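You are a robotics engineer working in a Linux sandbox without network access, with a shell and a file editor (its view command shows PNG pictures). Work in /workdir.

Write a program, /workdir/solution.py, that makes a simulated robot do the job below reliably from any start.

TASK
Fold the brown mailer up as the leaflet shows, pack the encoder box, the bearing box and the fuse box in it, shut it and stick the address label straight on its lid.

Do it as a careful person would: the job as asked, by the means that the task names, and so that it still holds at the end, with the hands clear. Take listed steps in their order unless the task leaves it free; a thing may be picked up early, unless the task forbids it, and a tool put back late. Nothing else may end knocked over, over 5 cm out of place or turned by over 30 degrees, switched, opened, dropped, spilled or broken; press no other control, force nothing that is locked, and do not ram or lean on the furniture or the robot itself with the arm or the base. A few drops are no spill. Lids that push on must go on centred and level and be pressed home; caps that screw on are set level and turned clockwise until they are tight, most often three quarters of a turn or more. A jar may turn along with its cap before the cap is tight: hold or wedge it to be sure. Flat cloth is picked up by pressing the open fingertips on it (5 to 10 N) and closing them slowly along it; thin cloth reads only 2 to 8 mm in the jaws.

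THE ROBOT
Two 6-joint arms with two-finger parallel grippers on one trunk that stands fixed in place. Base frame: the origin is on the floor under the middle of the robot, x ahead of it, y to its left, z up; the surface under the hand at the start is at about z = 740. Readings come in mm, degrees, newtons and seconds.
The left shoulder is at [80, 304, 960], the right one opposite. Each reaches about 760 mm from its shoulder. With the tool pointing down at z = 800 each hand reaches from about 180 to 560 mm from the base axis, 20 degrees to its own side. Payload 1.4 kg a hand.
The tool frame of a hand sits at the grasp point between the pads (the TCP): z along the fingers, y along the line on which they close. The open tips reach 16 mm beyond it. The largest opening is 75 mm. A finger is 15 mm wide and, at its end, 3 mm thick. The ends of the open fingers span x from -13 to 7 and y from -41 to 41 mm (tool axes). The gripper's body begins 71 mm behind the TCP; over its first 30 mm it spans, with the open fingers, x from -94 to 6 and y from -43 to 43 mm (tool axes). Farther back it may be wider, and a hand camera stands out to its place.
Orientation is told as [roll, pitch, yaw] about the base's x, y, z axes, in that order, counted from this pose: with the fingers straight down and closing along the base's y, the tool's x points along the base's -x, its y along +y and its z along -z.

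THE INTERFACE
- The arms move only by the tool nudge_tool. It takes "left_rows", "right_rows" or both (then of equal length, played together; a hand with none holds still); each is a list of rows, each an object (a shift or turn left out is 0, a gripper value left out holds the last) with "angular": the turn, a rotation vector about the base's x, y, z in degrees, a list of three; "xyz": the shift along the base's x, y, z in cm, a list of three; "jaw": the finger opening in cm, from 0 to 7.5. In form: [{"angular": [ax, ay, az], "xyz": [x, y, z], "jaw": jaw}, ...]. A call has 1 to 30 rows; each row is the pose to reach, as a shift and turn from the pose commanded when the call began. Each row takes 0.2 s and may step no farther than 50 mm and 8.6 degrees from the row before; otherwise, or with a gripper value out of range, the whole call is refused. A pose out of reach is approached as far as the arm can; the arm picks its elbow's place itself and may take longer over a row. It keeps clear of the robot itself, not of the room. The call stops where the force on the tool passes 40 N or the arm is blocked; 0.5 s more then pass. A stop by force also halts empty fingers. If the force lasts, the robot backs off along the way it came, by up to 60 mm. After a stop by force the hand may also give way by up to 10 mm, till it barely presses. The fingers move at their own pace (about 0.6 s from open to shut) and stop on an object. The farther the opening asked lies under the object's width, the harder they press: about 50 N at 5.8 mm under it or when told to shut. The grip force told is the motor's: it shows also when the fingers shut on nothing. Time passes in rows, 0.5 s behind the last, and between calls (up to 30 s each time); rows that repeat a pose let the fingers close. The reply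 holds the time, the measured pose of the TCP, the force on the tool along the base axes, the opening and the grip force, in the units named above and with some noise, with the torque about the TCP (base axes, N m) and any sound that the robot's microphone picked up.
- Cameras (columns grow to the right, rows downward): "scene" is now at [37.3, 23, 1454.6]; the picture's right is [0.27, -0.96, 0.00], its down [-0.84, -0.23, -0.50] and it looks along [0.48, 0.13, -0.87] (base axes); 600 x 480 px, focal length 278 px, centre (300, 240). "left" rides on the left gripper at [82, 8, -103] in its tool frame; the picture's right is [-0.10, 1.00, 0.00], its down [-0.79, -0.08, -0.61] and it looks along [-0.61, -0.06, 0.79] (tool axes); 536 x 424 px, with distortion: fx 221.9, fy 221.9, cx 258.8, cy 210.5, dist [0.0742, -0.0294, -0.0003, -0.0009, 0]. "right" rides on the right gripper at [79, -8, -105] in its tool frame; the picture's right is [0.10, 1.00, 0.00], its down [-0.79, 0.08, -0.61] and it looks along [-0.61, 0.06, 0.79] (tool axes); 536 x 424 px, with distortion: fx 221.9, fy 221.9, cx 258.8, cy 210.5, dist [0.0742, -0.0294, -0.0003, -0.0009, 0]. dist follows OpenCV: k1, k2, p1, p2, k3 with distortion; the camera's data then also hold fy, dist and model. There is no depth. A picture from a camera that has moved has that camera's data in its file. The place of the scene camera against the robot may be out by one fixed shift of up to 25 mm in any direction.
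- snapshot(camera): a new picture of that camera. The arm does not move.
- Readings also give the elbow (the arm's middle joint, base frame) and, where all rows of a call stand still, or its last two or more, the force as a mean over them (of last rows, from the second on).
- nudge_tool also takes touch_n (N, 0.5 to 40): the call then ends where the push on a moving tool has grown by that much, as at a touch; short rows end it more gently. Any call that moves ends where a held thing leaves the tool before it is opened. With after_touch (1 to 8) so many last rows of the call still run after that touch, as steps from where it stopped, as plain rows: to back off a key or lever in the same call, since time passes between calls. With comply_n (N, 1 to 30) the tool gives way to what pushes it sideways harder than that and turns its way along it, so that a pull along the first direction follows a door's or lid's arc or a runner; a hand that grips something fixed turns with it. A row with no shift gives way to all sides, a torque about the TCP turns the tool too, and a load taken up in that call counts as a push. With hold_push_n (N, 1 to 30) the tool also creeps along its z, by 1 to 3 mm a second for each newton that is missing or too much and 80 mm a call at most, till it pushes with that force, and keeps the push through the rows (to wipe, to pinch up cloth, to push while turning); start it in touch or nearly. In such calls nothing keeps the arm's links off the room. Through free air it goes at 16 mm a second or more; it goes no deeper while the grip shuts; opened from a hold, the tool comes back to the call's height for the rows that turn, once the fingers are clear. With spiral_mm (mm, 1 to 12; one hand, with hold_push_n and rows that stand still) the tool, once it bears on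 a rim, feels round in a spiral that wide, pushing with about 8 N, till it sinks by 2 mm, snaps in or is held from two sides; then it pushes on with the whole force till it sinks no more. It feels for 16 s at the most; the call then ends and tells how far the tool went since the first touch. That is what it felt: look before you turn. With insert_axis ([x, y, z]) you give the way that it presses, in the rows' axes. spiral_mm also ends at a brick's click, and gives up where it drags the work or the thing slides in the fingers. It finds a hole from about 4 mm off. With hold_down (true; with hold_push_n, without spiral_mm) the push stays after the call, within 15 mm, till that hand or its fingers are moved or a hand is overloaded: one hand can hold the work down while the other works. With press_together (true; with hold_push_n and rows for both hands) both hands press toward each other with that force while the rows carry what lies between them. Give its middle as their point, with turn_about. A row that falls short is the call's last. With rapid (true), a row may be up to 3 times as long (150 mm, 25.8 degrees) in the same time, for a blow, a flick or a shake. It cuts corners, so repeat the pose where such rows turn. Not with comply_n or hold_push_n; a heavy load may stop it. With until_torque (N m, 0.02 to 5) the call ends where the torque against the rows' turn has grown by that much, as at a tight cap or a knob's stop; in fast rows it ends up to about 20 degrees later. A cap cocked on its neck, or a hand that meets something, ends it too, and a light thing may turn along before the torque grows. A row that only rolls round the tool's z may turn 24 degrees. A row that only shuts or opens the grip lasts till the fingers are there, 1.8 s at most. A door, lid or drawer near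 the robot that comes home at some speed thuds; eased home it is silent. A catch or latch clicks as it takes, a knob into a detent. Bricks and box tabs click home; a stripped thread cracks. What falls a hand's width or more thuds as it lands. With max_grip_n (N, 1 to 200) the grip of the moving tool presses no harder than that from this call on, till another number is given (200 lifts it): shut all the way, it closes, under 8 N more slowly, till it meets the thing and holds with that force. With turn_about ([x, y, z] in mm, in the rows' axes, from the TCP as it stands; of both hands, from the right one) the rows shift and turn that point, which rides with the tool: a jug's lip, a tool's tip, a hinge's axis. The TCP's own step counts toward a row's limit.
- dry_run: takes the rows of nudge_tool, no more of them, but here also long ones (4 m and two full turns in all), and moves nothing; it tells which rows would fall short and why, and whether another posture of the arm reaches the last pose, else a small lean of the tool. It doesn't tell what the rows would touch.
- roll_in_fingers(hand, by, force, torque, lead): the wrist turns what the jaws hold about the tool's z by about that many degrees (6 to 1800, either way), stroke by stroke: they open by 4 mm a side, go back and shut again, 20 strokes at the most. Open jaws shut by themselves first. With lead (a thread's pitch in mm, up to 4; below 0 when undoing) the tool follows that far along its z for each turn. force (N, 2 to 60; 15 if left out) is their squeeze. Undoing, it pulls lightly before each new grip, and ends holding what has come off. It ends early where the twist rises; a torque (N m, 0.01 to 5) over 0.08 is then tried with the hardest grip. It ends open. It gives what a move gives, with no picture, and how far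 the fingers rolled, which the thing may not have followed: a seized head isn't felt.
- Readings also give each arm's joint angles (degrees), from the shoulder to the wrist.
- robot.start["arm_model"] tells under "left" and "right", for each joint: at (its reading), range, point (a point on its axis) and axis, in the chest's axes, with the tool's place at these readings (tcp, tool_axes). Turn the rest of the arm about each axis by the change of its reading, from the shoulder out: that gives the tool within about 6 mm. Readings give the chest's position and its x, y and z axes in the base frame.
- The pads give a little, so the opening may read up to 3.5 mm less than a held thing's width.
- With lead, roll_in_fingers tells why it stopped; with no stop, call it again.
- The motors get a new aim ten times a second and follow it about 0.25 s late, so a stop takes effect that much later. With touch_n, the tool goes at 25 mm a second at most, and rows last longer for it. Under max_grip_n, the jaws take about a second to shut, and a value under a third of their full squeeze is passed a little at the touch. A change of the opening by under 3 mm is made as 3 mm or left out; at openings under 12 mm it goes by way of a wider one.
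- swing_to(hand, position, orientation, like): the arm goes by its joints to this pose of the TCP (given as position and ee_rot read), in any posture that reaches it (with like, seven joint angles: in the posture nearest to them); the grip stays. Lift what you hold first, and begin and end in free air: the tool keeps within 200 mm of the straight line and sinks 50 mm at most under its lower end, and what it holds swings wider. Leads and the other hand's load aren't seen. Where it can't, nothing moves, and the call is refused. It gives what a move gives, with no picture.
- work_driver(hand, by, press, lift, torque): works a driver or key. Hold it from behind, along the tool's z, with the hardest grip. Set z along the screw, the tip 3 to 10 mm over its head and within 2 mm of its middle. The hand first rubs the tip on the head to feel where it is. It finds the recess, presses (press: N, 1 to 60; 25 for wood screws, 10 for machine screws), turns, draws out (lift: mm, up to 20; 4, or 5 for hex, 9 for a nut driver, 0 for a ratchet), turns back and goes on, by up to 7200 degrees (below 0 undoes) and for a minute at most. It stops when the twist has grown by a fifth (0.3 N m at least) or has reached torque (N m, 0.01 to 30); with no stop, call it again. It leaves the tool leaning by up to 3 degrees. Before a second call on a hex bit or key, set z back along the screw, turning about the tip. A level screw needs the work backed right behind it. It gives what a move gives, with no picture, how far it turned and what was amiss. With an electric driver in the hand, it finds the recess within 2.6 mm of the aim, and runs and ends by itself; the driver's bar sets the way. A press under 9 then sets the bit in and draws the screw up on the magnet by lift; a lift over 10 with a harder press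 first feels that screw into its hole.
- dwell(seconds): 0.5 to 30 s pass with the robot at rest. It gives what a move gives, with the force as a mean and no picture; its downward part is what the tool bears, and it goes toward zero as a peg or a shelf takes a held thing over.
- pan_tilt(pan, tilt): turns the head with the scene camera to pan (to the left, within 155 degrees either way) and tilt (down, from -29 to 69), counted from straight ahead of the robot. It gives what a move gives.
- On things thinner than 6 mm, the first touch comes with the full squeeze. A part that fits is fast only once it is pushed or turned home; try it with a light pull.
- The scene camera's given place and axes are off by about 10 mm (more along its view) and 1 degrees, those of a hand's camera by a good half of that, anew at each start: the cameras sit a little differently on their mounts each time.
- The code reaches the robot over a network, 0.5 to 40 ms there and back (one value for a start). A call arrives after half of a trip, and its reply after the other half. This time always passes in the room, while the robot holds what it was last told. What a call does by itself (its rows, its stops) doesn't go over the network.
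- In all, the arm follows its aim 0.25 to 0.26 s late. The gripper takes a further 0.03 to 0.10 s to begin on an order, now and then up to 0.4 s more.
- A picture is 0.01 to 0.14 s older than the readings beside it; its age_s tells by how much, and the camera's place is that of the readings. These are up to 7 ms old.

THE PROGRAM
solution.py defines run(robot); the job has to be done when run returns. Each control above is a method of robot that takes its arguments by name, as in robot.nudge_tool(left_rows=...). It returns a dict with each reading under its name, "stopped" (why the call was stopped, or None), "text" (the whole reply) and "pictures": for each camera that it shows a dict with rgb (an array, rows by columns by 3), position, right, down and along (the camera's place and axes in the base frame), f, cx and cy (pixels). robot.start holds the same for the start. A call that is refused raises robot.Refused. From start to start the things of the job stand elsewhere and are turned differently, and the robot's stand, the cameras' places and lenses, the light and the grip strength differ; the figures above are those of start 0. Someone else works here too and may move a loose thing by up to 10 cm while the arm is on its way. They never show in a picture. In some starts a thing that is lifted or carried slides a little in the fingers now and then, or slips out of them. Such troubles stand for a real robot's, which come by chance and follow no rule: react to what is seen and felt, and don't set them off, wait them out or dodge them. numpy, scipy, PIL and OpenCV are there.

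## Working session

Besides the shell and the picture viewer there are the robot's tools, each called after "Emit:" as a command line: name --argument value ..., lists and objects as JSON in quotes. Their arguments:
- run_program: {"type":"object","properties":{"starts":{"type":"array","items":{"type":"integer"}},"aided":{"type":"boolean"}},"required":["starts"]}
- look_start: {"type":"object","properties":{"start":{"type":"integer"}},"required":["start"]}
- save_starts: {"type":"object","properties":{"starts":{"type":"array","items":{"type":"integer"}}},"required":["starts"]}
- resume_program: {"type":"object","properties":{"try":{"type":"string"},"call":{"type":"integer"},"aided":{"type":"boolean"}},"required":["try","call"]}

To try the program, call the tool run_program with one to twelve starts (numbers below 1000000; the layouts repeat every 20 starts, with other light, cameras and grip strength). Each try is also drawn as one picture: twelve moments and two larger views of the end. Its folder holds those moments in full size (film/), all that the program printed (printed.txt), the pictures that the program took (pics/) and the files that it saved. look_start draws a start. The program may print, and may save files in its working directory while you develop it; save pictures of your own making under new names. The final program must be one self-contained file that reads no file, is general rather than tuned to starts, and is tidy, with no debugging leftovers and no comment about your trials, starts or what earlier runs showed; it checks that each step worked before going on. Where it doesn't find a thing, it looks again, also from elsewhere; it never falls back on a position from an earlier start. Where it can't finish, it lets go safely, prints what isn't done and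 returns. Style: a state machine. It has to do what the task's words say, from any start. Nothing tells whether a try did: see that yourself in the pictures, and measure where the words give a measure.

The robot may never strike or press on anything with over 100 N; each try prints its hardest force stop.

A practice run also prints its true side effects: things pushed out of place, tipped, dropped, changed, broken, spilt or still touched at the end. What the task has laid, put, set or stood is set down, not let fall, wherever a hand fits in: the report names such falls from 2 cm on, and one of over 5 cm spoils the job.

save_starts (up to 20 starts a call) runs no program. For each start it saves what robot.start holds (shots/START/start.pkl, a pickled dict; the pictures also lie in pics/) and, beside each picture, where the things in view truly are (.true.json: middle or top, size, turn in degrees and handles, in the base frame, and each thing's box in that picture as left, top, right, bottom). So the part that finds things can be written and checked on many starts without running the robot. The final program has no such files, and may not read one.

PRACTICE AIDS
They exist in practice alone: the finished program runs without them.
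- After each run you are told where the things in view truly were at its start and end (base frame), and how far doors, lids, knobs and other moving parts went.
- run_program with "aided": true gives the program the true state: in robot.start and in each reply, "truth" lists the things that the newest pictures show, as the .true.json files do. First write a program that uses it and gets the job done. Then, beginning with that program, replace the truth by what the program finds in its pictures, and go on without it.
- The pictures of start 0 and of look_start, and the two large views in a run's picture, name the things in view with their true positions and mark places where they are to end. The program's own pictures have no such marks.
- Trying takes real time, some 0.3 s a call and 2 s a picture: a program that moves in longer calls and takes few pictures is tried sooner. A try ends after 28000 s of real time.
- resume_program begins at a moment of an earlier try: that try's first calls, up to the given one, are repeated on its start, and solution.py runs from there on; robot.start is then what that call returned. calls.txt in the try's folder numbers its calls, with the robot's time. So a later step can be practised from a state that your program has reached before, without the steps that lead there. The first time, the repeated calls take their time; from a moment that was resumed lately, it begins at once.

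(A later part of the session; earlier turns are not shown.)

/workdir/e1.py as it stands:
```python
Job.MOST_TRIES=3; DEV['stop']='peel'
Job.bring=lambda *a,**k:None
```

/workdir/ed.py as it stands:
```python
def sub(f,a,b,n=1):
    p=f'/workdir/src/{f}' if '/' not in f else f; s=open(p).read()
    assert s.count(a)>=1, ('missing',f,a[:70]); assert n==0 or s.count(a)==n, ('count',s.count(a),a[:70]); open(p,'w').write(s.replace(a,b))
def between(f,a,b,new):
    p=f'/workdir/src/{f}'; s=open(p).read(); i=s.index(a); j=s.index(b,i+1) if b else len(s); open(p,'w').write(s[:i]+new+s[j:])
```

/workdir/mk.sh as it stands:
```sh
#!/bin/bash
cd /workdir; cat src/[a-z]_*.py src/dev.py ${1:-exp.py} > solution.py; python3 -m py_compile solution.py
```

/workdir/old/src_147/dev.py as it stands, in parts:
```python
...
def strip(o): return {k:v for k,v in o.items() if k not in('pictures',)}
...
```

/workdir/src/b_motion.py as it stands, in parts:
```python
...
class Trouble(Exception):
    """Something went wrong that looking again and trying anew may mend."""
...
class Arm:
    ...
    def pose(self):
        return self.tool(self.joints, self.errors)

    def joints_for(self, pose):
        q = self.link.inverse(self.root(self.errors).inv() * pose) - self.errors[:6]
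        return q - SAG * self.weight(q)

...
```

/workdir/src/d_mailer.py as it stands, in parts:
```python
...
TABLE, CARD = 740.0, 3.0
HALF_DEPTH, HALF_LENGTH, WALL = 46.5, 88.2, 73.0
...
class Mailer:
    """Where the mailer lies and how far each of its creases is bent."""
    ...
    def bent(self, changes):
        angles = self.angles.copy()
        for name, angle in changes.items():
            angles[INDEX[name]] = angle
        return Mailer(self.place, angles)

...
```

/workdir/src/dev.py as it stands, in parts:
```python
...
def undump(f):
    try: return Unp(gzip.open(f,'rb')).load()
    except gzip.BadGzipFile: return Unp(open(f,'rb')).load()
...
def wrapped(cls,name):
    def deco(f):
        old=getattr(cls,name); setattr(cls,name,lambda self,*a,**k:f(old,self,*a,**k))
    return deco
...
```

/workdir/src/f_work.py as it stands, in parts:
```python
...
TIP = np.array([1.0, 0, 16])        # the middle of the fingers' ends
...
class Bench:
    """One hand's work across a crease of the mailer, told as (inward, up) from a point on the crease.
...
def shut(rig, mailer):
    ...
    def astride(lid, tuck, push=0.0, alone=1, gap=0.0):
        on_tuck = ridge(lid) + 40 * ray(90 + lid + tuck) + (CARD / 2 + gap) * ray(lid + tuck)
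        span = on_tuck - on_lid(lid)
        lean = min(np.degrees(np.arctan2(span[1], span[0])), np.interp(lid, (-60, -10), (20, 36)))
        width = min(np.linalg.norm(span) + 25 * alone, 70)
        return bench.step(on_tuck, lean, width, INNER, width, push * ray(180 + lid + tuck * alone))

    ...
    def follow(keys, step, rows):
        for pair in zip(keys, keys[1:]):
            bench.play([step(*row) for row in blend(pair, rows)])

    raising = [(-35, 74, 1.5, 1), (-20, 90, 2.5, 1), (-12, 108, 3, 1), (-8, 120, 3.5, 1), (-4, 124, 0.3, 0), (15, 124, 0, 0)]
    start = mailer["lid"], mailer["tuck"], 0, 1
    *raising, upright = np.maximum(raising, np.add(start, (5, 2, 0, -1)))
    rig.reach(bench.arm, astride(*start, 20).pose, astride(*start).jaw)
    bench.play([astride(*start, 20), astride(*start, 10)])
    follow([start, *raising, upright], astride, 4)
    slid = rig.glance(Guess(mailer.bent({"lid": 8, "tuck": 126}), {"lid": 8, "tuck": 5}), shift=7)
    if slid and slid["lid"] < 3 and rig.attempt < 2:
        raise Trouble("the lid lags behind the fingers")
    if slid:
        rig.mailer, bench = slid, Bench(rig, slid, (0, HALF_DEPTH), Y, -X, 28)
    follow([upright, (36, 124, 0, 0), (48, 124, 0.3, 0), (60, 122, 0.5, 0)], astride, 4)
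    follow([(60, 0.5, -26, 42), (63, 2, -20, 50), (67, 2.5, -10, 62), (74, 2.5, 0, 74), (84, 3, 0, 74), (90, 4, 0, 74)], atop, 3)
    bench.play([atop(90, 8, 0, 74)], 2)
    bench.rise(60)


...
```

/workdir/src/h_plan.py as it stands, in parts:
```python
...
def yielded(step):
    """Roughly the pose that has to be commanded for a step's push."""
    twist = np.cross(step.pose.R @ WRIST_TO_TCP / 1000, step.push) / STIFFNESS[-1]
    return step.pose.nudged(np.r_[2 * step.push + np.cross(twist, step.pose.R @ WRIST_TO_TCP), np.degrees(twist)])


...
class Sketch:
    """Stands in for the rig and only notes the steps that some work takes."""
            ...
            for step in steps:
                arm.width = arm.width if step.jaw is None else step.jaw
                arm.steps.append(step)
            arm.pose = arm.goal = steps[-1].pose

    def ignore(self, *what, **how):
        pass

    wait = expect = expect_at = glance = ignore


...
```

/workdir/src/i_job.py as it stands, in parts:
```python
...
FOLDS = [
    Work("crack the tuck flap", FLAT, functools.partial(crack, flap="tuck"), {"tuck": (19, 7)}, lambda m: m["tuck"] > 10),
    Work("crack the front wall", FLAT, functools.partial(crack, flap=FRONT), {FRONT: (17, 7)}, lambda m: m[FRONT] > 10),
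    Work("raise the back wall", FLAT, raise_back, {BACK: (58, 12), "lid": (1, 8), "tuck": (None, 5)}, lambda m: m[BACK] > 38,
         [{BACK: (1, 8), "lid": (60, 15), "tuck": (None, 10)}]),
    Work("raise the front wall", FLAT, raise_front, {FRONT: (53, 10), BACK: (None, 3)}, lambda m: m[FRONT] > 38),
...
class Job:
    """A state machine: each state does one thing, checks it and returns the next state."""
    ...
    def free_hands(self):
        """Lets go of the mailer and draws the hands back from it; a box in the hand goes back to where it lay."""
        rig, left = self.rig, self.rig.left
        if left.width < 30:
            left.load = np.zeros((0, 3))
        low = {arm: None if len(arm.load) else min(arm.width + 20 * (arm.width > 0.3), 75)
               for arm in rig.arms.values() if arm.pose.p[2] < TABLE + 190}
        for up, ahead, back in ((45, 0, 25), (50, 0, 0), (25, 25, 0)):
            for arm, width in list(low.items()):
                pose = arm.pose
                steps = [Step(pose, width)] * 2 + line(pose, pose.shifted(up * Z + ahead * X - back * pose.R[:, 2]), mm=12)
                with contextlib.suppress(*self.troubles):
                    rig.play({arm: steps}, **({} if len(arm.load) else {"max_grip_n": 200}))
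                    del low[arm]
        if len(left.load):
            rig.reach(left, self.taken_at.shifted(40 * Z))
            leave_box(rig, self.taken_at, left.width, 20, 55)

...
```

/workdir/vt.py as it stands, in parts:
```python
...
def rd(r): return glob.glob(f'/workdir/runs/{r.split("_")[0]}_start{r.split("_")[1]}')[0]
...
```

View /workdir/runs/166_start26/film.png

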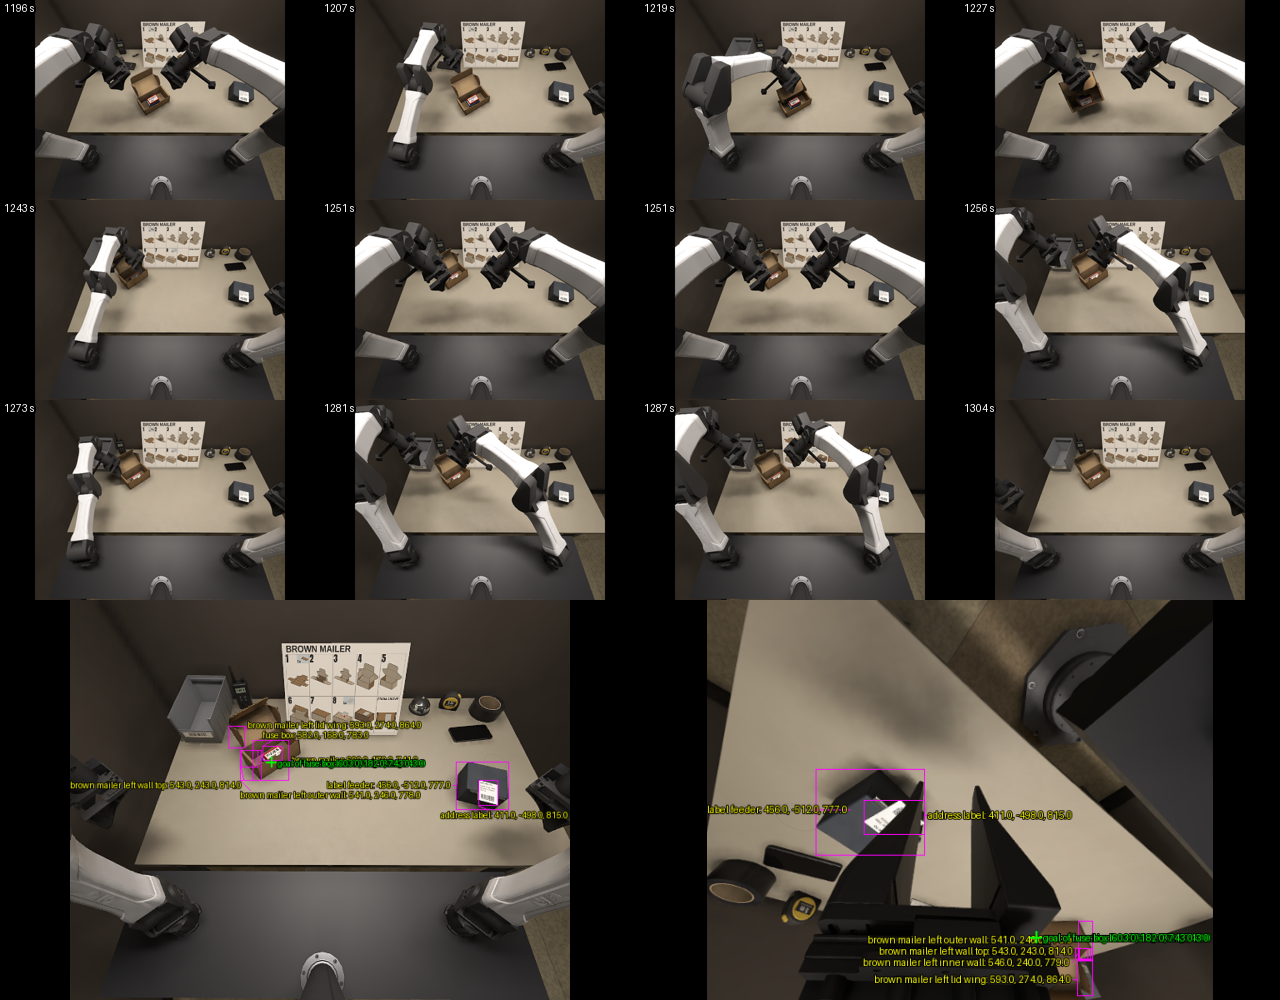

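```bash
cd /workdir && cat t31.py; ls runs/166_start26 | head -30; sed -n '718,728p' runs/166_start26/calls.txt | cut -c1-300; grep -n "JOINT_MIN\b.*=" src/a_geom.py; sed -n '/^class Linkage/,$p' src/a_geom.py | head -120; ls runs/166_start26/pics | head -40
```

```text
from t22 import *
d=rd(sys.argv[1]); c=int(sys.argv[2]); job=job_at(d,c)[0]
vs,g,sp,sh,t=refit(sys.argv[1],c)
for v in vs: v.note_table(job.rig.table)
f=Fit(vs,g[0],doubts(sh,sh/2.8,bent_creases(g[0])|sp)); print(f.agreeing,f.expected,shape(f.mailer)); draw(f.views,f.mailer,scale=.7)
calls.txt
ck_711_shut.pkl
ck_736_shut.pkl
ck_756_shut.pkl
cks.txt
film
film.png
fit_736.pkl
fit_748.pkl
fit_756.pkl
fit_771.pkl
fit_782.pkl
log.txt
pics
printed.txt
solution.py
718 1206.6 s snapshot
719 1207.8 s nudge_tool
720 1209.1 s nudge_tool
721 1210.6 s nudge_tool
722 1212.2 s nudge_tool
723 1213.7 s nudge_tool
724 1215.7 s nudge_tool
725 1217.3 s nudge_tool
726 1218.8 s nudge_tool
727 1218.8 s snapshot
728 1221.1 s nudge_tool
106:JOINT_MIN = np.array([-148, -88, 15, -88, 2, -118.0])
class Linkage:
    """One arm's kinematics; joint angles in degrees as the robot reads them."""

    def __init__(self, side):
        self.sign = 1 if side == "right" else -1
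        self.root = np.array([60.0, -300.0 * self.sign, 960.0])

    def chain(self, q):
        """The tool's pose, and a point and the axis of each joint."""
        s = self.sign
        R1 = turn(Z * s * q[0])
        R2 = R1 @ turn(Y * q[1])
        R3 = R2 @ turn(Y * (q[2] - 90))
        R4 = R3 @ turn(Y * q[3])
        R5 = R4 @ turn(Z * s * (90 - q[4]))
        R = R5 @ turn(X * s * q[5]) @ TOOL_AT_ZERO
        shoulder = self.root + 20 * R1[:, 0]
        elbow = shoulder + UPPER_ARM * R2[:, 2]
        bend = elbow + R3 @ FOREARM
        wrist = bend + WRIST * R4[:, 0]
        points = np.array([self.root, shoulder, elbow, bend, wrist, wrist])
        axes = np.array([s * Z, R1[:, 1], R1[:, 1], R1[:, 1], -s * R4[:, 2], s * R5[:, 0]])
        return Pose(wrist + R @ WRIST_TO_TCP, R), points, axes

    def forward(self, q):
        return self.chain(q)[0]

    def spine(self, q):
        """Points along the arm from the shoulder to the end of the wrist's motor."""
        _, points, axes = self.chain(q)
        return np.vstack([points[1:5], points[4] - 45 * self.sign * axes[4]])

    def inverse(self, pose):
        """Joint angles for a pose, or a stack of poses; beyond reach the elbow's angle comes out under its limit."""
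        x, y, up = np.moveaxis(pose.p - pose.R @ WRIST_TO_TCP - self.root, -1, 0)
        azimuth = np.degrees(np.arctan2(y, x))
        along, across = pose.R[..., 2], pose.R[..., 0]
        ahead = lambda v: v[..., 0] * cosd(azimuth) + v[..., 1] * sind(azimuth)
        aside = lambda v: v[..., 1] * cosd(azimuth) - v[..., 0] * sind(azimuth)
        swing = np.degrees(np.arcsin(np.clip(aside(along), -1, 1)))
        pitch = wrap(np.degrees(np.arctan2(-along[..., 2], ahead(along))) - 90) + 90
        out = np.hypot(x, y) - 20 - WRIST * cosd(pitch)
        up = up + WRIST * sind(pitch)
        fore = np.linalg.norm(FOREARM)
        c = (out ** 2 + up ** 2 - UPPER_ARM ** 2 - fore ** 2) / (2 * UPPER_ARM * fore)
        bend = np.arccos(np.clip(c, -1, 1))
        q2 = np.degrees(np.arctan2(out, up) - np.arctan2(fore * np.sin(bend), UPPER_ARM + fore * np.cos(bend)))
        q3 = np.degrees(bend + np.arctan2(FOREARM[2], FOREARM[0]))
        forward = ahead(across) * cosd(pitch) - across[..., 2] * sind(pitch)
        upward = ahead(across) * sind(pitch) + across[..., 2] * cosd(pitch)
        roll = np.degrees(np.arctan2(aside(across) * cosd(swing) - forward * sind(swing), -upward))
        s = self.sign
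        return np.stack([s * azimuth, q2, q3 - 100 * np.maximum(c - 1, 0), pitch - q2 - q3 + 90, 90 - s * swing, s * roll], -1)

    def jacobian(self, q):
        """Metres of the TCP per radian of each joint."""
        pose, points, axes = self.chain(q)
        return np.cross(axes, (pose.p - points) / 1000).T


@functools.cache
def hand_parts(width):
    """The hand as convex clouds of points in its tool's axes: two fingers, body, wrist and camera."""
    block = lambda xs, ys, zs: np.array([(x, y, z) for x in xs for y in ys for z in zs], float)
    finger = np.vstack([block((-9, 7), (0, 3), (16,)), block((-32, 7), (0, 6), (-14,)), block((-75, 7), (0, 25), (-53, -70))])
    return [(finger + Y * width / 2) * [1, s, 1] for s in (-1, 1)] + [
        block((-94, -44, 8), (-44, 0, 44), (-60, -101)), block((-80, -8), (-36, 36), (-101, -200)),
        block((60, 110), (-30, 30), (-90, -135))]


@functools.cache
def hand_faces(width):
    """The planes that bound each of the hand's parts."""
    return [np.unique(ConvexHull(part).equations.round(3), axis=0) for part in hand_parts(width)]


def hand_gap(pose, width, points):
    """How far each point lies from the hand, at the least."""
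    local = (points - pose.p) @ pose.R
    return np.min([(local @ faces[:, :3].T + faces[:, 3]).max(1) for faces in hand_faces(round(width))], 0)


def segment_gap(a, b, points):
    along = np.clip((points - a) @ (b - a) / ((b - a) @ (b - a)), 0, 1)
    return np.linalg.norm(points - a - along[:, None] * (b - a), axis=1)


def hand_cloud(width):
    """Points all over the hand."""
    parts = hand_parts(width)
    return np.vstack([((part[:, None] + part) / 2)[np.triu_indices(len(part))] for part in parts])


BULK = np.array([(x, s * y, z) for x, y, z in ((-9, 34, -6), (-6, 48, -57), (-75, 39, -64), (83, 8, -123)) for s in (-1, 1)] + [(-34, 0, -173)], float)
BULK_RADII = np.array([23, 23, 24, 24, 33, 33, 19, 19, 36])         # balls around the hand that the robot keeps off itself
SHELF = 156, 428, 858                                                # how far the plate that bears the arms reaches


def trunk_gap(bulk):
    """How far a hand, given by its BULK points along the last axis but one, keeps off the robot's shelf and shoulders."""
    x, y, z = np.moveaxis(bulk, -1, 0)
    outside = lambda *beyond: np.linalg.norm(np.maximum(beyond, 0), axis=0) + np.minimum(np.max(beyond, 0), 0)
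    shelf, shoulder = outside(x - SHELF[0], np.abs(y) - SHELF[1], z - SHELF[2]), outside(np.hypot(x - 60, np.abs(y) - 300) - 62, z - 1000)
    return (np.min([shelf, shoulder, x - 40], 0) - BULK_RADII).min(-1) - 5
774_right.json
774_right.png
780_left.json
780_left.png
781_scene.json
781_scene.png
790_scene.json
790_scene.png
794_scene.json
794_scene.png
795_left.json
795_left.png
799_right.json
799_right.png
805_left.json
805_left.png
806_scene.json
806_scene.png
809_scene.json
809_scene.png
810_left.json
810_left.png
811_right.json
811_right.png
814_scene.json
814_scene.png
815_left.json
815_left.png
819_right.json
819_right.png
825_left.json
825_left.png
826_scene.json
826_scene.png
829_scene.json
829_scene.png
833_left.json
833_left.png
834_right.json
834_right.png
```

```bash
cd /workdir && sed -n 100,112p src/a_geom.py; cat t22.py | head -30; cat t45.py; grep -h -B1 -A2 STOP runs/162_start2[26]/log.txt | cut -c1-200
```

```text
    way = np.array([cosd(heading), sind(heading), 0])
    return tool_axes(way * sind(tilt) - Z * cosd(tilt), -way)


# ---------------------------------------------------------------- kinematics

JOINT_MIN = np.array([-148, -88, 15, -88, 2, -118.0])
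JOINT_MAX = np.array([173, 118, 175, 88, 178, 118.0])
UPPER_ARM, FOREARM, WRIST = 264.0, np.array([245.0, 0, 60]), 74.0
WRIST_TO_TCP = np.array([44.0, 0, 166.3])
TOOL_AT_ZERO = np.array([[0, 0, 1], [0, 1, 0], [-1, 0, 0.0]])


from vt import *
def refit(r,c,show=True):
    d=rd(r); views,guesses,spreads,shift,t=undump(f'{d}/fit_{c}.pkl'); pm=picmap(d); vs=[]
    for v in views:
        w=lv(pm[int(v.pic.split('_')[0])]); w.balance(v.white); w.pose,w.doubt=v.pose,v.doubt; w.open=np.unpackbits(v.mask,axis=1)[:,:w.open.shape[1]].astype('f4'); vs.append(w)
    return vs,guesses,spreads,shift,t
def draw(vs,m,out='v/a.png',scale=1):
    ims=[]
    for v in vs:
        im=gam(v.rgb).copy(); im[v.open<1]//=2
        for p in Contour(v,m).pixels: cv2.circle(im,tuple(np.round(p).astype(int)),1,(0,255,0),-1)
        ims.append(im)
    sheet(ims,len(ims),out,scale)
if __name__=='__main__':
    vs,g,sp,sh,t=refit(sys.argv[1],int(sys.argv[2]))
    for w in (1,12):
        for x in g:
            f=Fit(vs,x,doubts(min(sh*w,45),min(sh*w/2.5,15),{p.name:.8 for p,a in zip(PANELS,x.angles) if a}|sp)); print(w,f.agreeing,f.expected,round(f.merit),shape(f.mailer))
    print('true',shape(t)); draw(f.views,f.mailer,scale=.9)
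from vt import *
job=job_at(rd('162_26'),711)[0]; rig=job.rig
def gaps(act,m):
    sk=Sketch(act,m); out=[]
    for arm,st in((rig.left,sk.left.steps),(rig.right,sk.right.steps)):
        if st: out.append((arm.side,round(min(arm.spare(s.pose) for s in st))))
    return out
for place in ((402,48,-56),(365,28,-57),(388,55,-49),(365,64,-48),(379,73,-51),(370,45,-50)):
    m=Mailer(place,rig.mailer.angles)
    print(place,[gaps(lift_lid,m.bent({'lid':a,'tuck':b})) for a,b in((45,57),(-4,82))],gaps(press_lid,m.bent({'lid':76})))
m=Mailer((385,50,-50),rig.mailer.angles).bent({'lid':45,'tuck':57}); sk=Sketch(lift_lid,m)
for a in(45,20,0,-30): print(touching(m.bent({'lid':a}),sk.left.steps[6].pose,0,14))
a=45
for s in sk.right.steps[:26:2]:
    while 'T-' in touching(m.bent({'lid':a}),s.pose,0,0): a-=1
    print(m.pose.inv()(s.pose(TIP)).round(),a,touching(m.bent({'lid':a}),s.pose,0,15))
 [213] crack: l[-14,234,23] e[1,0,1] w65.5 F[-2,3,23] M[404.  54.  -6.] T=44 |l f-:Lid0 f-:T1 f+:T1
   STOP 214 stopped in row 2 (left hand): the held thing left the tool; the commanded pose is now the measured one
 [215] crack: l[-13,233,22] e[1,0,0] w59.0 M[404.  54.  -6.] T=18 |l f-:Lid-0 f-:T0
 [216] crack: l[-13,249,61] e[1,2,-1] w69.1  |l 
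--
 [352] lead: l[-70,-4,12] e[0,1,2] w47.2 M[423.  78. -91.] Lt=129 |l f-:Li-0 f+:Lo-3@[-49,25,-44] f+:Lt-3@[-45,25,-44]
   STOP 353 stopped in row 10 (left hand): the held thing left the tool; the commanded pose is now the measured one
 [354] seat_tab: l[-84,-5,18] e[-2,1,0] w16.2 M[424.  78. -91.] t1 Lt=80 Li=95 |l f-:Li1 f+:Lo-4@[-50,11,-38] f+:Lt-4@[-46,11,-38] f+:Lbe2@[-57,5,-32]
   SOUND 355 heard: click
--
 [446] enter: l[260,2,3] e[3,-4,3] w0.0  |l 
   STOP 447 stopped in row 3 (left hand): the force on the tool passed its limit at 40 N (the readings are from after the stop); the commanded pose is now the measured one
 [447] curl_side: l[248,6,2] e[0,0,0] w0.0  |l 
!! TROUBLE fold7 a move was cut short (stopped in row 3 (left hand): the force on the tool passed its limit at 40 N (the readings are fro
--
   SOUND 497 heard: click
   STOP 497 stopped in row 3 (left hand): the held thing left the tool; the commanded pose is now the measured one
 [498] seat_tab: l[85,3,0] e[-3,-2,-5] w10.1 M[434.  44.  92.] Lo=90 Lfe=89 Lbe=89 Ro=89 Rt=89 Ri=91 Rfe=88 Rbe=88 |l f-:floor-0 f-:Rt0@[-44,-3,-55] f-:Ri0@[-46,-3,-53] f+:floor-0 f+:Ro-0@[8,4,-56] f+
 [499] seat_tab: l[85,9,14] e[0,4,-3] w15.8 M[434.  44.  92.] Ri=90 |l f+:Ro1@[-53,6,-42] f+:Rt1@[-49,6,-42]
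--
 [120] slide: l[139,6,0] e[1,3,1] w0.0 r[-204,24,0] e[0,8,1] w0.0 M[445. -91.  91.]  |l f-:Ro-0 f+:Ro-1 |r f-:Li-1 f+:Li-0
   STOP 121 stopped in row 5 (right hand): the force on the tool passed its limit at 40 N (the readings are from after the stop); the commanded pose is now the measured one
 [121] slide: l[144,-1,1] e[0,0,0] w0.0 r[-189,76,-2] e[0,0,0] w0.0 M[459. -73.  77.]  |l f-:Ro0 f+:Ro-0 |r 
!! TROUBLE centre a move was cut short (stopped in row 5 (right hand): the force on the tool passed its limit at 40 N (the readings are fr
--
 [233] crack: l[-18,242,-2] e[-1,1,-3] w68.0 F[-2,4,16] M[395.  20.   3.] T=3 |l f-:Lid-2 f-:T-0 f+:T-0
   STOP 234 stopped in row 7 (left hand): the force on the tool passed its limit at 40 N (the readings are from after the stop); the commanded pose is now the measured one
 [234] crack: l[-17,243,6] e[0,0,0] w63.5 M[395.  18.   3.] T=0 |l f-:Lid-2 f-:T-2
!! TROUBLE fold0 a move was cut short (stopped in row 7 (left hand): the force on the tool passed its limit at 40 N (the readings are fro
--
 [359] crack: l[-200,-24,13] e[-1,1,-3] w68.6 F[-3,5,20] M[417.  69. -91.] Li=28 |l f-:Lo1 f-:Lt-2 f-:Li-2 f-:Lbe0@[-77,-61,-67] f+:Li-3
   STOP 360 stopped in row 1 (left hand): the held thing left the tool; the commanded pose is now the measured one
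 [360] crack: l[-197,-25,16] e[2,0,0] w63.7 M[417.  69. -91.] Li=8 |l f-:Lt1 f-:Li1 f-:Lbe1@[-76,-60,-61]
 [361] crack: l[-212,-23,56] e[-1,1,1] w71.8 M[417.  69. -91.] B=47 |l 
--
 [390] seat_tab: l[-82,-7,19] e[-1,0,2] w16.9 M[417.  69. -92.] t1 Lo=88 Lt=79 Li=93 Lfe=88 Lbe=88 Ro=1 |l f-:Li-1 f+:Lo-1@[5,8,-36] f+:Lt-1@[5,8,-36]
   STOP 391 stopped in row 3 (left hand): the held thing left the tool; the commanded pose is now the measured one
   SOUND 392 heard: click
 [392] seat_tab: l[-85,-5,8] e[0,1,3] w9.5 M[417.  69. -92.] Lo=89 Lt=86 Li=95 |l f-:Lt0@[-46,-3,-48] f-:Li-0@[-47,-4,-25] f+:Lo-1@[6,4,-48] f+:Lt-1@[6,4,-48]
--
 [488] lead: l[71,1,11] e[1,-3,2] w47.2 M[409.  57.  90.] Ro=84 Rt=130 |l f-:Ri0 f+:Ro-3@[2,25,-44] f+:Rt-3@[2,25,-44]
   STOP 489 stopped in row 10 (left hand): the held thing left the tool; the commanded pose is now the measured one
 [490] seat_tab: l[84,4,21] e[0,-1,3] w16.4 M[410.  56.  90.] Lt=91 Li=89 Ro=86 Rt=80 Ri=94 Rfe=86 Rbe=86 |l f-:Ri-0 f+:Ro-3@[4,9,-35] f+:Rt-3@[4,9,-35]
   SOUND 491 heard: click
```

```bash
cd /workdir && cat vt.py | head -40; cat > t46.py <<'E'
from vt import *
for s in (21,26,27,34,37):
    d=rd(f'162_{s}'); out=[]
    cks=[l.split() for l in open(d+'/cks.txt')]
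    for i,w in enumerate(cks):
        n=w[1]
        if not(n.startswith('fold') or n=='shut'): continue
        job=undump(f'{d}/ck_{w[0]}_{n}.pkl')[0]; rig=job.rig
        nxt=undump(f'{d}/ck_{cks[i+1][0]}_{cks[i+1][1]}.pkl')[0].rig.mailer
        m=Mailer(nxt.place if n!='shut' else rig.mailer.place,rig.mailer.angles)
        sk=Sketch(FOLDS[int(n[4:])].act if n!='shut' else shut,m)
        out.append(n[-2:].strip('d')+':'+'/'.join(f'{min(a.joints_for(yielded(x))[2] for x in st):.0f}' for a,st in((rig.left,sk.left.steps),(rig.right,sk.right.steps)) if st))
    print(s,' '.join(out))
E
python3 t46.py
```

```text
from solution import *
import json,time,sys
def lv(f):
    f=f.replace('.png','').replace('.json',''); d=json.load(open(f+'.json')); d['rgb']=cv2.imread(f+'.png')[...,::-1].copy(); return View(d)
def last(k=-1): return sorted(glob.glob('/workdir/runs/*'))[k]
def sheet(ims,cols,out='v/a.png',scale=1):
    h=max(i.shape[0] for i in ims); w=max(i.shape[1] for i in ims)
    ims=[np.pad(i,((0,h-i.shape[0]),(0,w-i.shape[1]),(0,0))) for i in ims]
    while len(ims)%cols: ims.append(ims[0]*0)
    S=np.vstack([np.hstack(ims[i:i+cols]) for i in range(0,len(ims),cols)])
    cv2.imwrite(out,cv2.resize(S,None,fx=scale,fy=scale,interpolation=cv2.INTER_AREA if scale<1 else cv2.INTER_CUBIC)[...,::-1])
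def gam(i,g=.7): return (255*(i/255.)**g).astype('u1')
def pic(f,crop=(130,90,470,360)):
    im=gam(cv2.imread(f)[...,::-1])
    if 'scene' in f: im=cv2.resize(im[crop[1]:crop[3],crop[0]:crop[2]],(536,424),interpolation=cv2.INTER_CUBIC)
    else: im=im[::-1,::-1]
    im=np.ascontiguousarray(im); cv2.putText(im,os.path.basename(f)[:-4],(4,416),0,.55,(255,255,0),2); return im
if __name__=='__main__':
    # vt.py run from to [cols] [scale]
    a=sys.argv; d=last() if a[1]=='.' else glob.glob(f'/workdir/runs/{a[1]}*')[0]
    fs=[f for f in sorted(glob.glob(d+'/pics/*.png'),key=lambda f:int(os.path.basename(f).split('_')[0])) if int(a[2])<=int(os.path.basename(f).split('_')[0])<=int(a[3])]
    print(len(fs)); sheet([pic(f) for f in fs],int(a[4]) if len(a)>4 else 3,scale=float(a[5]) if len(a)>5 else .8)
def tru(s):
    o={}
    for c in('left','right','scene'):
        d=json.load(open(f'/workdir/shots/{s}/pics/000_{c}.true.json')); o.update({t['name']:t for t in d['things']})
    return o
def picmap(d):
    """call number -> picture file, by the order of the snapshots"""
    fs=sorted(glob.glob(d+'/pics/*.png'),key=lambda f:(int(os.path.basename(f).split('_')[0]),f))
    calls=[ln.split() for ln in open(d+'/calls.txt')]; sn=[int(c[0]) for c in calls if c[3]=='snapshot']
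    return dict(zip(sn[::-1],fs[::-1]))
def rd(r): return glob.glob(f'/workdir/runs/{r.split("_")[0]}_start{r.split("_")[1]}')[0]
def job_at(d,c):
    fs=[(int(os.path.basename(f).split('_')[1]),f) for f in glob.glob(d+'/ck_*.pkl')]; return undump(max(x for x in fs if x[0]<=c)[1])
def hand_view(d,c,job):
    f=picmap(d)[c]; v=lv(f); side='left' if 'left' in f else 'right'; arm=job.rig.arms[side]; v.balance(arm.white)
    arm.q=arm.link.inverse(v.pose*arm.mount.inv()); arm.command=arm.link.forward(arm.q); v.pose=arm.camera(arm.joints,arm.errors); return v,arm
21 0:104 1:52 2:111/115 3:112/117 4:80/93 5:78/104 6:69/43 6:69/39 6:69/38 7:70/36 8:115/97 9:113/71 10:104/90 11:87/77 12:72/77 ut:51
26 0:93 0:96 1:48 2:97/103 3:105/105 4:75/79 5:80/92 6:78/39 7:86/39 8:118/98 9:117/56 10:104/80 11:90/76 12:73/76 ut:30
27 0:98 1:59 2:84/107 3:104/109 4:71/84 5:76/98 6:73/40 7:86/40 8:112/103 9:108/48 10:92/79 11:87/81 12:68/81 ut:47
34 0:99 1:49 2:102/124 3:107/126 4:79/87 5:85/98 6:82/52 7:88/51 8:116/95 9:117/64 10:105/83 11:90/74 12:78/74 ut:56
37 0:92 1:47 2:80/110 3:99/112 4:74/87 5:79/100 6:81/58 7:87/59 8:116/99 9:113/54 10:101/83 11:94/82 12:77/82 ut:54
```

```bash
cd /workdir && cat > /tmp/p.py <<'E'
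from ed import *
between('f_work.py','    if slid and slid["lid"] < 3','    follow([upright, (36','''    if slid:
        rig.mailer, bench = slid, Bench(rig, slid, (0, HALF_DEPTH), Y, -X, 28)
    if slid and slid["lid"] < 3 and rig.attempt < 2:
        follow([(lid, tuck, 0, alone) for lid, tuck, _, alone in (upright, *raising[::-1])], astride, 3)
        raise Trouble("the lid lags behind the fingers")
''')
sub('i_job.py','''        low = {arm: None if len(arm.load) else min(arm.width + 20 * (arm.width > 0.3), 75)
               for arm in rig.arms.values() if arm.pose.p[2] < TABLE + 190}
''','''        wider = lambda arm: (arm.width > 0.3) * (20 if arm.pose(TIP)[2] < TABLE + WALL + 12 else 75)
        low = {arm: None if len(arm.load) else min(arm.width + wider(arm), 75)
               for arm in rig.arms.values() if arm.pose.p[2] < TABLE + 190}
''')
E
PYTHONPATH=. python3 /tmp/p.py; ./mk.sh e1.py
```

```text
(no output)
```

Emit:
resume_program --try "162_start26" --call 711 --aided true

```text
start 26: the program ran to its end; ended at 1300 s after 78 calls; force stops 0; side effects: none; picture: runs/167_start26/film.png
truly, at the start (base frame, mm): brown mailer middle [438.0, -82.0, 741.0], turned 167.0 degrees; encoder box middle [616.0, 113.0, 748.0], turned -177.0 degrees; brown mailer inside top [437.0, -86.0, 743.0], turned 167.0 degrees; bearing box middle [374.0, 143.0, 748.0], turned -168.0 degrees; fuse box middle [271.0, 299.0, 748.0], turned 92.0 degrees; address label middle [411.0, -498.0, 815.0], turned -108.0 degrees; brown mailer right back ear middle [317.0, -138.0, 741.0], turned to 0.0 degrees (shut 90.0, open 0.0); brown mailer right outer wall middle [316.0, -54.0, 741.0], turned to -0.0 degrees (shut 90.0, open 0.0); brown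 mailer right wall top middle [278.0, -45.0, 741.0], turned to -0.0 degrees (shut 90.0, open 0.0); brown mailer right lid wing middle [301.0, -218.0, 741.0], turned to 0.0 degrees (shut 90.0, open 0.0); brown mailer right inner wall middle [240.0, -36.0, 741.0], turned to -0.0 degrees (shut 90.0, open 0.0); brown mailer back wall middle [420.0, -163.0, 741.0], turned to -0.0 degrees (shut 90.0, open 0.0); brown mailer lid middle [401.0, -242.0, 741.0], turned to -0.0 degrees (shut 90.0, open 0.0); brown mailer right front ear middle [354.0, 21.0, 741.0], turned to -0.0 degrees (shut 90.0, open 0.0); brown mailer front wall middle [457.0, -2.0, 741.0], turned to -0.0 degrees (shut 90.0, open 0.0); brown mailer tuck flap middle [384.0, -318.0, 741.0], turned to -0.0 degrees (shut 90.0, open 0.0)
truly, at the end (base frame, mm): brown mailer left wall top middle [248.0, 37.0, 814.0], turned to 90.7 degrees (shut 90.0, open 0.0); brown mailer left lid wing middle [256.0, 31.0, 786.0], turned to 93.6 degrees (shut 90.0, open 0.0); brown mailer left outer wall middle [246.0, 40.0, 778.0], turned to 89.6 degrees (shut 90.0, open 0.0); brown mailer right wall top middle [348.0, -100.0, 814.0], turned to 90.8 degrees (shut 90.0, open 0.0); brown mailer left inner wall middle [250.0, 34.0, 779.0], turned to 88.7 degrees (shut 90.0, open 0.0); brown mailer lid middle [298.0, -31.0, 813.0], turned to 91.2 degrees (shut 90.0, open 0.0); brown mailer front wall middle [260.0, -59.0, 778.0], turned to 89.3 degrees (shut 90.0, open 0.0); brown mailer tuck flap middle [262.0, -57.0, 778.0], turned to 88.4 degrees (shut 90.0, open 0.0); brown mailer right front ear middle [327.0, -116.0, 777.0], turned to 89.4 degrees (shut 90.0, open 0.0); brown mailer right lid wing middle [345.0, -91.0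, 786.0], turned to 92.3 degrees (shut 90.0, open 0.0); brown mailer right inner wall middle [346.0, -97.0, 779.0], turned to 88.6 degrees (shut 90.0, open 0.0); brown mailer right outer wall middle [350.0, -103.0, 778.0], turned to 89.6 degrees (shut 90.0, open 0.0); brown mailer back wall middle [335.0, -5.0, 778.0], turned to 91.0 degrees (shut 90.0, open 0.0)
truly, parts that move: brown mailer right back ear turns from 90 (shut) to 0 (open) degrees: 0 at the start, 0 to 89.4 on the way, 89.4 at the end; brown mailer right outer wall turns from 90 (shut) to 0 (open) degrees: -0 at the start, -0 to 89.6 on the way, 89.6 at the end; brown mailer right wall top turns from 90 (shut) to 0 (open) degrees: -0 at the start, -0 to 90.8 on the way, 90.8 at the end; brown mailer right lid wing turns from 90 (shut) to 0 (open) degrees: 0 at the start, 0 to 92.4 on the way, 92.3 at the end; brown mailer right inner wall turns from 90 (shut) to 0 (open) degrees: -0 at the start, -0 to 89.2 on the way, 88.6 at the end; brown mailer back wall turns from 90 (shut) to 0 (open) degrees: -0 at the start, -0 to 91.1 on the way, 91 at the end; brown mailer lid turns from 90 (shut) to 0 (open) degrees: -0 at the start, -67.4 to 91.5 on the way, 91.2 at the end; brown mailer right front ear turns from 90 (shut) to 0 (open) degrees: -0 at the start, -0 to 89.4 on the way, 89.4 at the end
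restored /workdir/runs/166_start26/ck_711_shut.pkl 0.0
shut: failed to shut the lid
END peel 13 3 t=1300 M[298. -32. -54.] F=89 B=91 Lid=91 T=88 Lo=90 Lt=91 Li=89 Lfe=89 Lbe=89 Lw=94 Ro=90 Rt=91 Ri=89 Rfe=89 Rbe=89 Rw=92
```

```bash
cd /workdir && cat runs/167_start26/log.txt | cut -c1-200
```

```text
== shut  call 711 t=1196 real=0 M[402.  48. -56.] F=89 B=89 Lid=-55 T=64 Lo=90 Lt=90 Li=89 Lfe=89 Lbe=89 Lw=94 Ro=90 Rt=90 Ri=89 Rfe=89 Rbe=89 Rw=92
 [718] GLANCE True d[   1.5    5.4 -359.9]
 [720] shut: l[-2,157,149] e[-2,-2,-2] w70.4  |l f-:T2
 [721] follow: l[-1,98,156] e[-1,-7,-4] w70.4 M[402.  48. -56.] Lid=-49 T=66 |l 
 [722] follow: l[-5,91,140] e[-4,2,-11] w70.6 M[386.  37. -56.] B=90 Lid=-58 |l f+:Lid-3 f+:T-3
 [723] follow: l[-6,92,121] e[-7,5,-15] w70.4 M[375.  29. -55.] Lid=-62 |l f+:Lid2@[10,32,-3] f+:T2@[10,32,-2] body:T0
 [724] follow: l[-3,93,113] e[-4,10,-15] w67.3  |l body:T-5
 [725] follow: l[-5,82,130] e[-3,-1,-4] w38.7 M[367.  15. -52.] Lid=-45 T=51 |l f-:T-2@[4,-20,-64] f+:Lid-2@[-16,20,4] f+:T-2@[-15,20,5] body:T-6
 [726] follow: l[-3,82,125] e[-3,0,-1] w38.5 M[350.   6. -52.] Lid=-41 T=62 |l f-:T-0@[5,-18,-70] f+:Lid-3 f+:T-2 body:T-8
 [727] MID None (array([-52., -42.,   4.]), np.float64(-40.9), np.float64(62.5))
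 [728] follow: l[-3,86,116] e[0,3,4] w38.5 M[334.  -5. -54.] T=88 |l f-:T-1@[3,-19,-70] f+:Lid-4@[-16,22,1] f+:T-4@[-16,21,2] body:T-10
 [729] follow: l[-1,82,120] e[4,6,20] w39.8 M[336.  -6. -55.] Lid=-33 T=96 |l f-:Lid1 f-:T1@[-59,-17,-33] f+:Lid-4@[3,23,-7] f+:T-4@[2,22,-7] body:T-8
 [730] follow: l[1,76,127] e[15,9,38] w41.0 F[-3,3,14] M[343. -10. -56.] t6 Lid=-14 T=99 |l f-:Lid-3 f-:T-13@[-35,-32,-52] body:T-12
 [731] follow: l[2,85,112] e[16,25,22] w51.1 M[342. -11. -56.] B=91 Lid=-41 T=104 |l f-:Lid1 f+:Lid-5@[1,29,-5] f+:T-5@[4,29,-6] body:T-6
 [732] follow: l[-4,91,94] e[1,2,6] w62.3 M[306. -27. -54.] Lid=-57 T=103 |l f-:Lid2 f+:Lid-4@[-17,34,1] f+:T-4@[-17,33,2] body:T-10
 [733] follow: l[-5,86,87] e[0,5,-1] w74.5 M[305. -27. -54.] Lid=-62 T=104 |l f+:Lid-4@[-21,39,-4] f+:T-3@[-21,39,-4] body:T-10
 [734] follow: l[-4,88,79] e[-1,5,1] w74.3 M[301. -28. -54.] Lid=-67 T=110 |l f-:Lid1 f+:Lid-5@[-20,41,-5] f+:T-5@[-20,40,-4] body:T-10
 [735] follow: l[-4,88,79] e[-1,5,6] w74.5  |l f-:Lid1 f+:Lid-5@[-20,41,-5] f+:T-5@[-20,40,-5] body:T-10
 [736] shut: l[-3,87,79] e[0,5,6] w74.5 F[3,2,16]  |l f-:B2 f-:Lid0 f+:Lid-6@[-19,41,-5] f+:T-5@[-19,41,-5] body:T-9
 [737] rise: l[1,87,136] e[4,5,3] w74.3 M[301. -28. -54.] Lid=-48 T=68 |l body:T2
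 [742] SEE 3v 879/896 d[-1.4  4.3  0.6] Lid=-45/-48 Rw=94/92
!! TROUBLE shut failed to shut the lid
 [747] SEE 3v 956/979 d[-0.5  5.2  0.6] Lid=-45/-48 Rw=94/92
== shut  call 747 t=1244 real=65 M[301. -28. -54.] F=89 B=91 Lid=-48 T=68 Lo=90 Lt=91 Li=89 Lfe=89 Lbe=89 Lw=94 Ro=90 Rt=91 Ri=89 Rfe=89 Rbe=89 Rw=92
 [751] GLANCE True d[  -1.5    5.7 -359.4]
 [753] shut: l[0,138,160] e[0,2,-1] w70.4  |l 
 [754] follow: l[-3,101,159] e[-3,-3,-1] w70.4 M[301. -28. -54.] Lid=-33 T=76 |l f-:T-0
 [755] follow: l[-3,66,149] e[-3,-3,-3] w70.4 M[301. -28. -54.] Lid=-17 T=94 |l f-:T-0
 [756] follow: l[-3,53,135] e[-3,-1,-1] w70.6 M[301. -28. -54.] Lid=-9 T=111 |l f-:T0
 [757] follow: l[-3,50,129] e[-3,1,0] w66.2 M[301. -28. -54.] Lid=-6 T=123 |l f-:T0
 [758] follow: l[-2,40,135] e[-1,0,2] w38.5 M[297. -32. -54.] Lid=-11 T=128 |l f-:T1 f+:Lid1
 [759] follow: l[-1,19,132] e[-1,-2,6] w38.9 M[297. -32. -54.] Lid=8 T=124 |l f-:T0 f+:Lid-0
 [760] MID (array([-2.9, -3.7, -0.2]), 10, 126) (array([-4., -4.,  0.]), np.float64(7.8), np.float64(124.1))
 [761] follow: l[-2,-5,115] e[-2,-3,4] w38.9 M[297. -32. -54.] Lid=33 T=123 |l f-:T1 f+:Lid-1
 [762] follow: l[-2,-14,103] e[-2,-4,3] w38.9 M[297. -32. -54.] Lid=46 |l f-:T1 f+:Lid-1
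 [763] follow: l[-1,-19,91] e[-1,-3,3] w38.9 M[297. -32. -54.] Lid=57 |l f-:T1 f+:Lid-1
 [764] follow: l[1,-21,94] e[1,4,5] w50.2 M[298. -32. -54.] Lid=54 T=111 |l f+:Lid-1
 [765] follow: l[1,-28,93] e[2,6,4] w62.5 M[298. -32. -54.] Lid=59 T=110 |l f+:Lid1
 [766] follow: l[1,-33,92] e[2,9,4] w74.0 M[298. -32. -54.] Lid=66 T=107 |l f+:Lid0
 [767] follow: l[1,-38,80] e[1,6,2] w73.8 M[298. -32. -54.] Lid=81 T=98 |l f+:Lid-0
 [768] follow: l[1,-38,76] e[1,7,3] w73.8 M[298. -32. -54.] Lid=87 T=92 |l f+:Lid-0
 [769] shut: l[1,-39,75] e[2,6,2] w74.0 M[298. -32. -54.] Lid=88 T=91 |l f+:Lid-0
 [770] rise: l[4,-43,137] e[5,3,3] w73.8 M[298. -32. -54.] Lid=74 T=103 |l 
 [775] SEE 3v 1085/1119 d[-1.1  5.9  0.6] Rw=94/92
 [779] GLANCE True d[  -1.6    5.4 -359.2]
 [781] press_lid: l[-5,-23,73] e[-5,1,0] w0.0 M[298. -32. -54.] Lid=90 T=90 |l f-:Lid1 f+:Lid-0
 [782] press_lid: l[-6,-23,71] e[-5,2,-2] w0.0 M[298. -32. -54.] Lid=92 T=88 |l f-:Lid1 f+:Lid-0
 [783] let_go<press_lid: l[0,-21,114] e[5,2,3] w0.0  |l 
 [789] SEE 3v 1073/1096 d[-0.5  4.9  0.6] Lid=89/91 Lw=90/94 Rw=90/92
== peel  call 789 t=1300 real=159 M[298. -32. -54.] F=89 B=91 Lid=91 T=88 Lo=90 Lt=91 Li=89 Lfe=89 Lbe=89 Lw=94 Ro=90 Rt=91 Ri=89 Rfe=89 Rbe=89 Rw=92
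END peel 13 3 t=1300 M[298. -32. -54.] F=89 B=91 Lid=91 T=88 Lo=90 Lt=91 Li=89 Lfe=89 Lbe=89 Lw=94 Ro=90 Rt=91 Ri=89 Rfe=89 Rbe=89 Rw=92
```

```bash
cd /workdir && cat > /tmp/p.py <<'E'
from ed import *
sub('f_work.py','    if slid and slid["lid"] < 3 and rig.attempt < 2:','    if (not slid or slid["lid"] < 2) and rig.attempt < 2:')
sub('f_work.py','np.interp(lid, (-60, -10), (20, 36))','np.interp(lid, (-60, -10), (9, 36))')
sub('h_plan.py','''    wait = expect = expect_at = glance = ignore
''','''    wait = expect = expect_at = ignore

    def glance(self, guess, **how):
        return guess.mailer
''')
sub('f_work.py','raise Trouble("the lid lags behind the fingers")','raise Trouble("the lid has not followed the fingers")')
E
PYTHONPATH=. python3 /tmp/p.py; cat > e1.py <<'E'
Job.MOST_TRIES=3; DEV['stop']='peel'
Job.bring=lambda *a,**k:None
N=[0]
@wrapped(Rig,'glance')
def _(old,rig,guess,arms=(),shift=3.0):
    m=old(rig,guess,arms,shift)
    if not arms and not N[0]: N[0]=1; return m and m.bent({'lid':0})
    return m
E
./mk.sh e1.py; python3 t46.py | cut -d' ' -f1,15-
```

```text
21 11:87/77 12:72/77 ut:64
26 12:73/76 ut:52
27 ut:61
34 ut:68
37 ut:67
```

Emit:
resume_program --try "162_start26" --call 711 --aided true

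```text
start 26: the program ran to its end; ended at 1298 s after 74 calls; force stops 0; side effects: none; picture: runs/168_start26/film.png
truly, at the start (base frame, mm): brown mailer middle [438.0, -82.0, 741.0], turned 167.0 degrees; encoder box middle [616.0, 113.0, 748.0], turned -177.0 degrees; brown mailer inside top [437.0, -86.0, 743.0], turned 167.0 degrees; bearing box middle [374.0, 143.0, 748.0], turned -168.0 degrees; fuse box middle [271.0, 299.0, 748.0], turned 92.0 degrees; address label middle [411.0, -498.0, 815.0], turned -108.0 degrees; brown mailer right back ear middle [317.0, -138.0, 741.0], turned to 0.0 degrees (shut 90.0, open 0.0); brown mailer right outer wall middle [316.0, -54.0, 741.0], turned to -0.0 degrees (shut 90.0, open 0.0); brown mailer right wall top middle [278.0, -45.0, 741.0], turned to -0.0 degrees (shut 90.0, open 0.0); brown mailer right lid wing middle [301.0, -218.0, 741.0], turned to 0.0 degrees (shut 90.0, open 0.0); brown mailer right inner wall middle [240.0, -36.0, 741.0], turned to -0.0 degrees (shut 90.0, open 0.0); brown mailer back wall middle [420.0, -163.0, 741.0], turned to -0.0 degrees (shut 90.0, open 0.0); brown mailer lid middle [401.0, -242.0, 741.0], turned to -0.0 degrees (shut 90.0, open 0.0); brown mailer right front ear middle [354.0, 21.0, 741.0], turned to -0.0 degrees (shut 90.0, open 0.0); brown mailer front wall middle [457.0, -2.0, 741.0], turned to -0.0 degrees (shut 90.0, open 0.0); brown mailer tuck flap middle [384.0, -318.0, 741.0], turned to -0.0 degrees (shut 90.0, open 0.0)
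truly, at the end (base frame, mm): address label middle [411.0, -498.0, 815.0], turned -108.0 degrees; brown mailer left wall top middle [346.0, 108.0, 814.0], turned to 90.5 degrees (shut 90.0, open 0.0); brown mailer left lid wing middle [354.0, 101.0, 786.0], turned to 93.7 degrees (shut 90.0, open 0.0); brown mailer right wall top middle [441.0, -34.0, 814.0], turned to 90.6 degrees (shut 90.0, open 0.0); brown mailer left outer wall middle [345.0, 110.0, 778.0], turned to 89.6 degrees (shut 90.0, open 0.0); brown mailer left inner wall middle [349.0, 104.0, 779.0], turned to 89.0 degrees (shut 90.0, open 0.0); brown mailer lid middle [394.0, 37.0, 813.0], turned to 91.3 degrees (shut 90.0, open 0.0); brown mailer front wall middle [355.0, 11.0, 778.0], turned to 89.3 degrees (shut 90.0, open 0.0); brown mailer tuck flap middle [357.0, 12.0, 778.0], turned to 88.4 degrees (shut 90.0, open 0.0); brown mailer right front ear middle [419.0, -49.0, 777.0], turned to 89.4 degrees (shut 90.0, open 0.0); brown mailer right lid wing middle [439.0, -25.0, 786.0], turned to 92.4 degrees (shut 90.0, open 0.0); brown mailer right inner wall middle [439.0, -31.0, 779.0], turned to 88.9 degrees (shut 90.0, open 0.0); brown mailer right outer wall middle [443.0, -37.0, 778.0], turned to 89.6 degrees (shut 90.0, open 0.0); brown mailer back wall middle [432.0, 62.0, 778.0], turned to 91.0 degrees (shut 90.0, open 0.0)
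truly, parts that move: brown mailer right back ear turns from 90 (shut) to 0 (open) degrees: 0 at the start, 0 to 89.4 on the way, 89.4 at the end; brown mailer right outer wall turns from 90 (shut) to 0 (open) degrees: -0 at the start, -0 to 89.6 on the way, 89.6 at the end; brown mailer right wall top turns from 90 (shut) to 0 (open) degrees: -0 at the start, -0 to 90.6 on the way, 90.6 at the end; brown mailer right lid wing turns from 90 (shut) to 0 (open) degrees: 0 at the start, 0 to 92.4 on the way, 92.4 at the end; brown mailer right inner wall turns from 90 (shut) to 0 (open) degrees: -0 at the start, -0 to 89.1 on the way, 88.9 at the end; brown mailer back wall turns from 90 (shut) to 0 (open) degrees: -0 at the start, -0 to 91.1 on the way, 91 at the end; brown mailer lid turns from 90 (shut) to 0 (open) degrees: -0 at the start, -55 to 91.5 on the way, 91.3 at the end; brown mailer right front ear turns from 90 (shut) to 0 (open) degrees: -0 at the start, -0 to 89.4 on the way, 89.4 at the end
restored /workdir/runs/167_start26/ck_711_shut.pkl 0.0
shut: the lid has not followed the fingers
END peel 13 3 t=1298 M[394.  37. -56.] F=89 B=91 Lid=91 T=88 Lo=90 Lt=90 Li=89 Lfe=89 Lbe=89 Lw=94 Ro=90 Rt=91 Ri=89 Rfe=89 Rbe=89 Rw=92
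```

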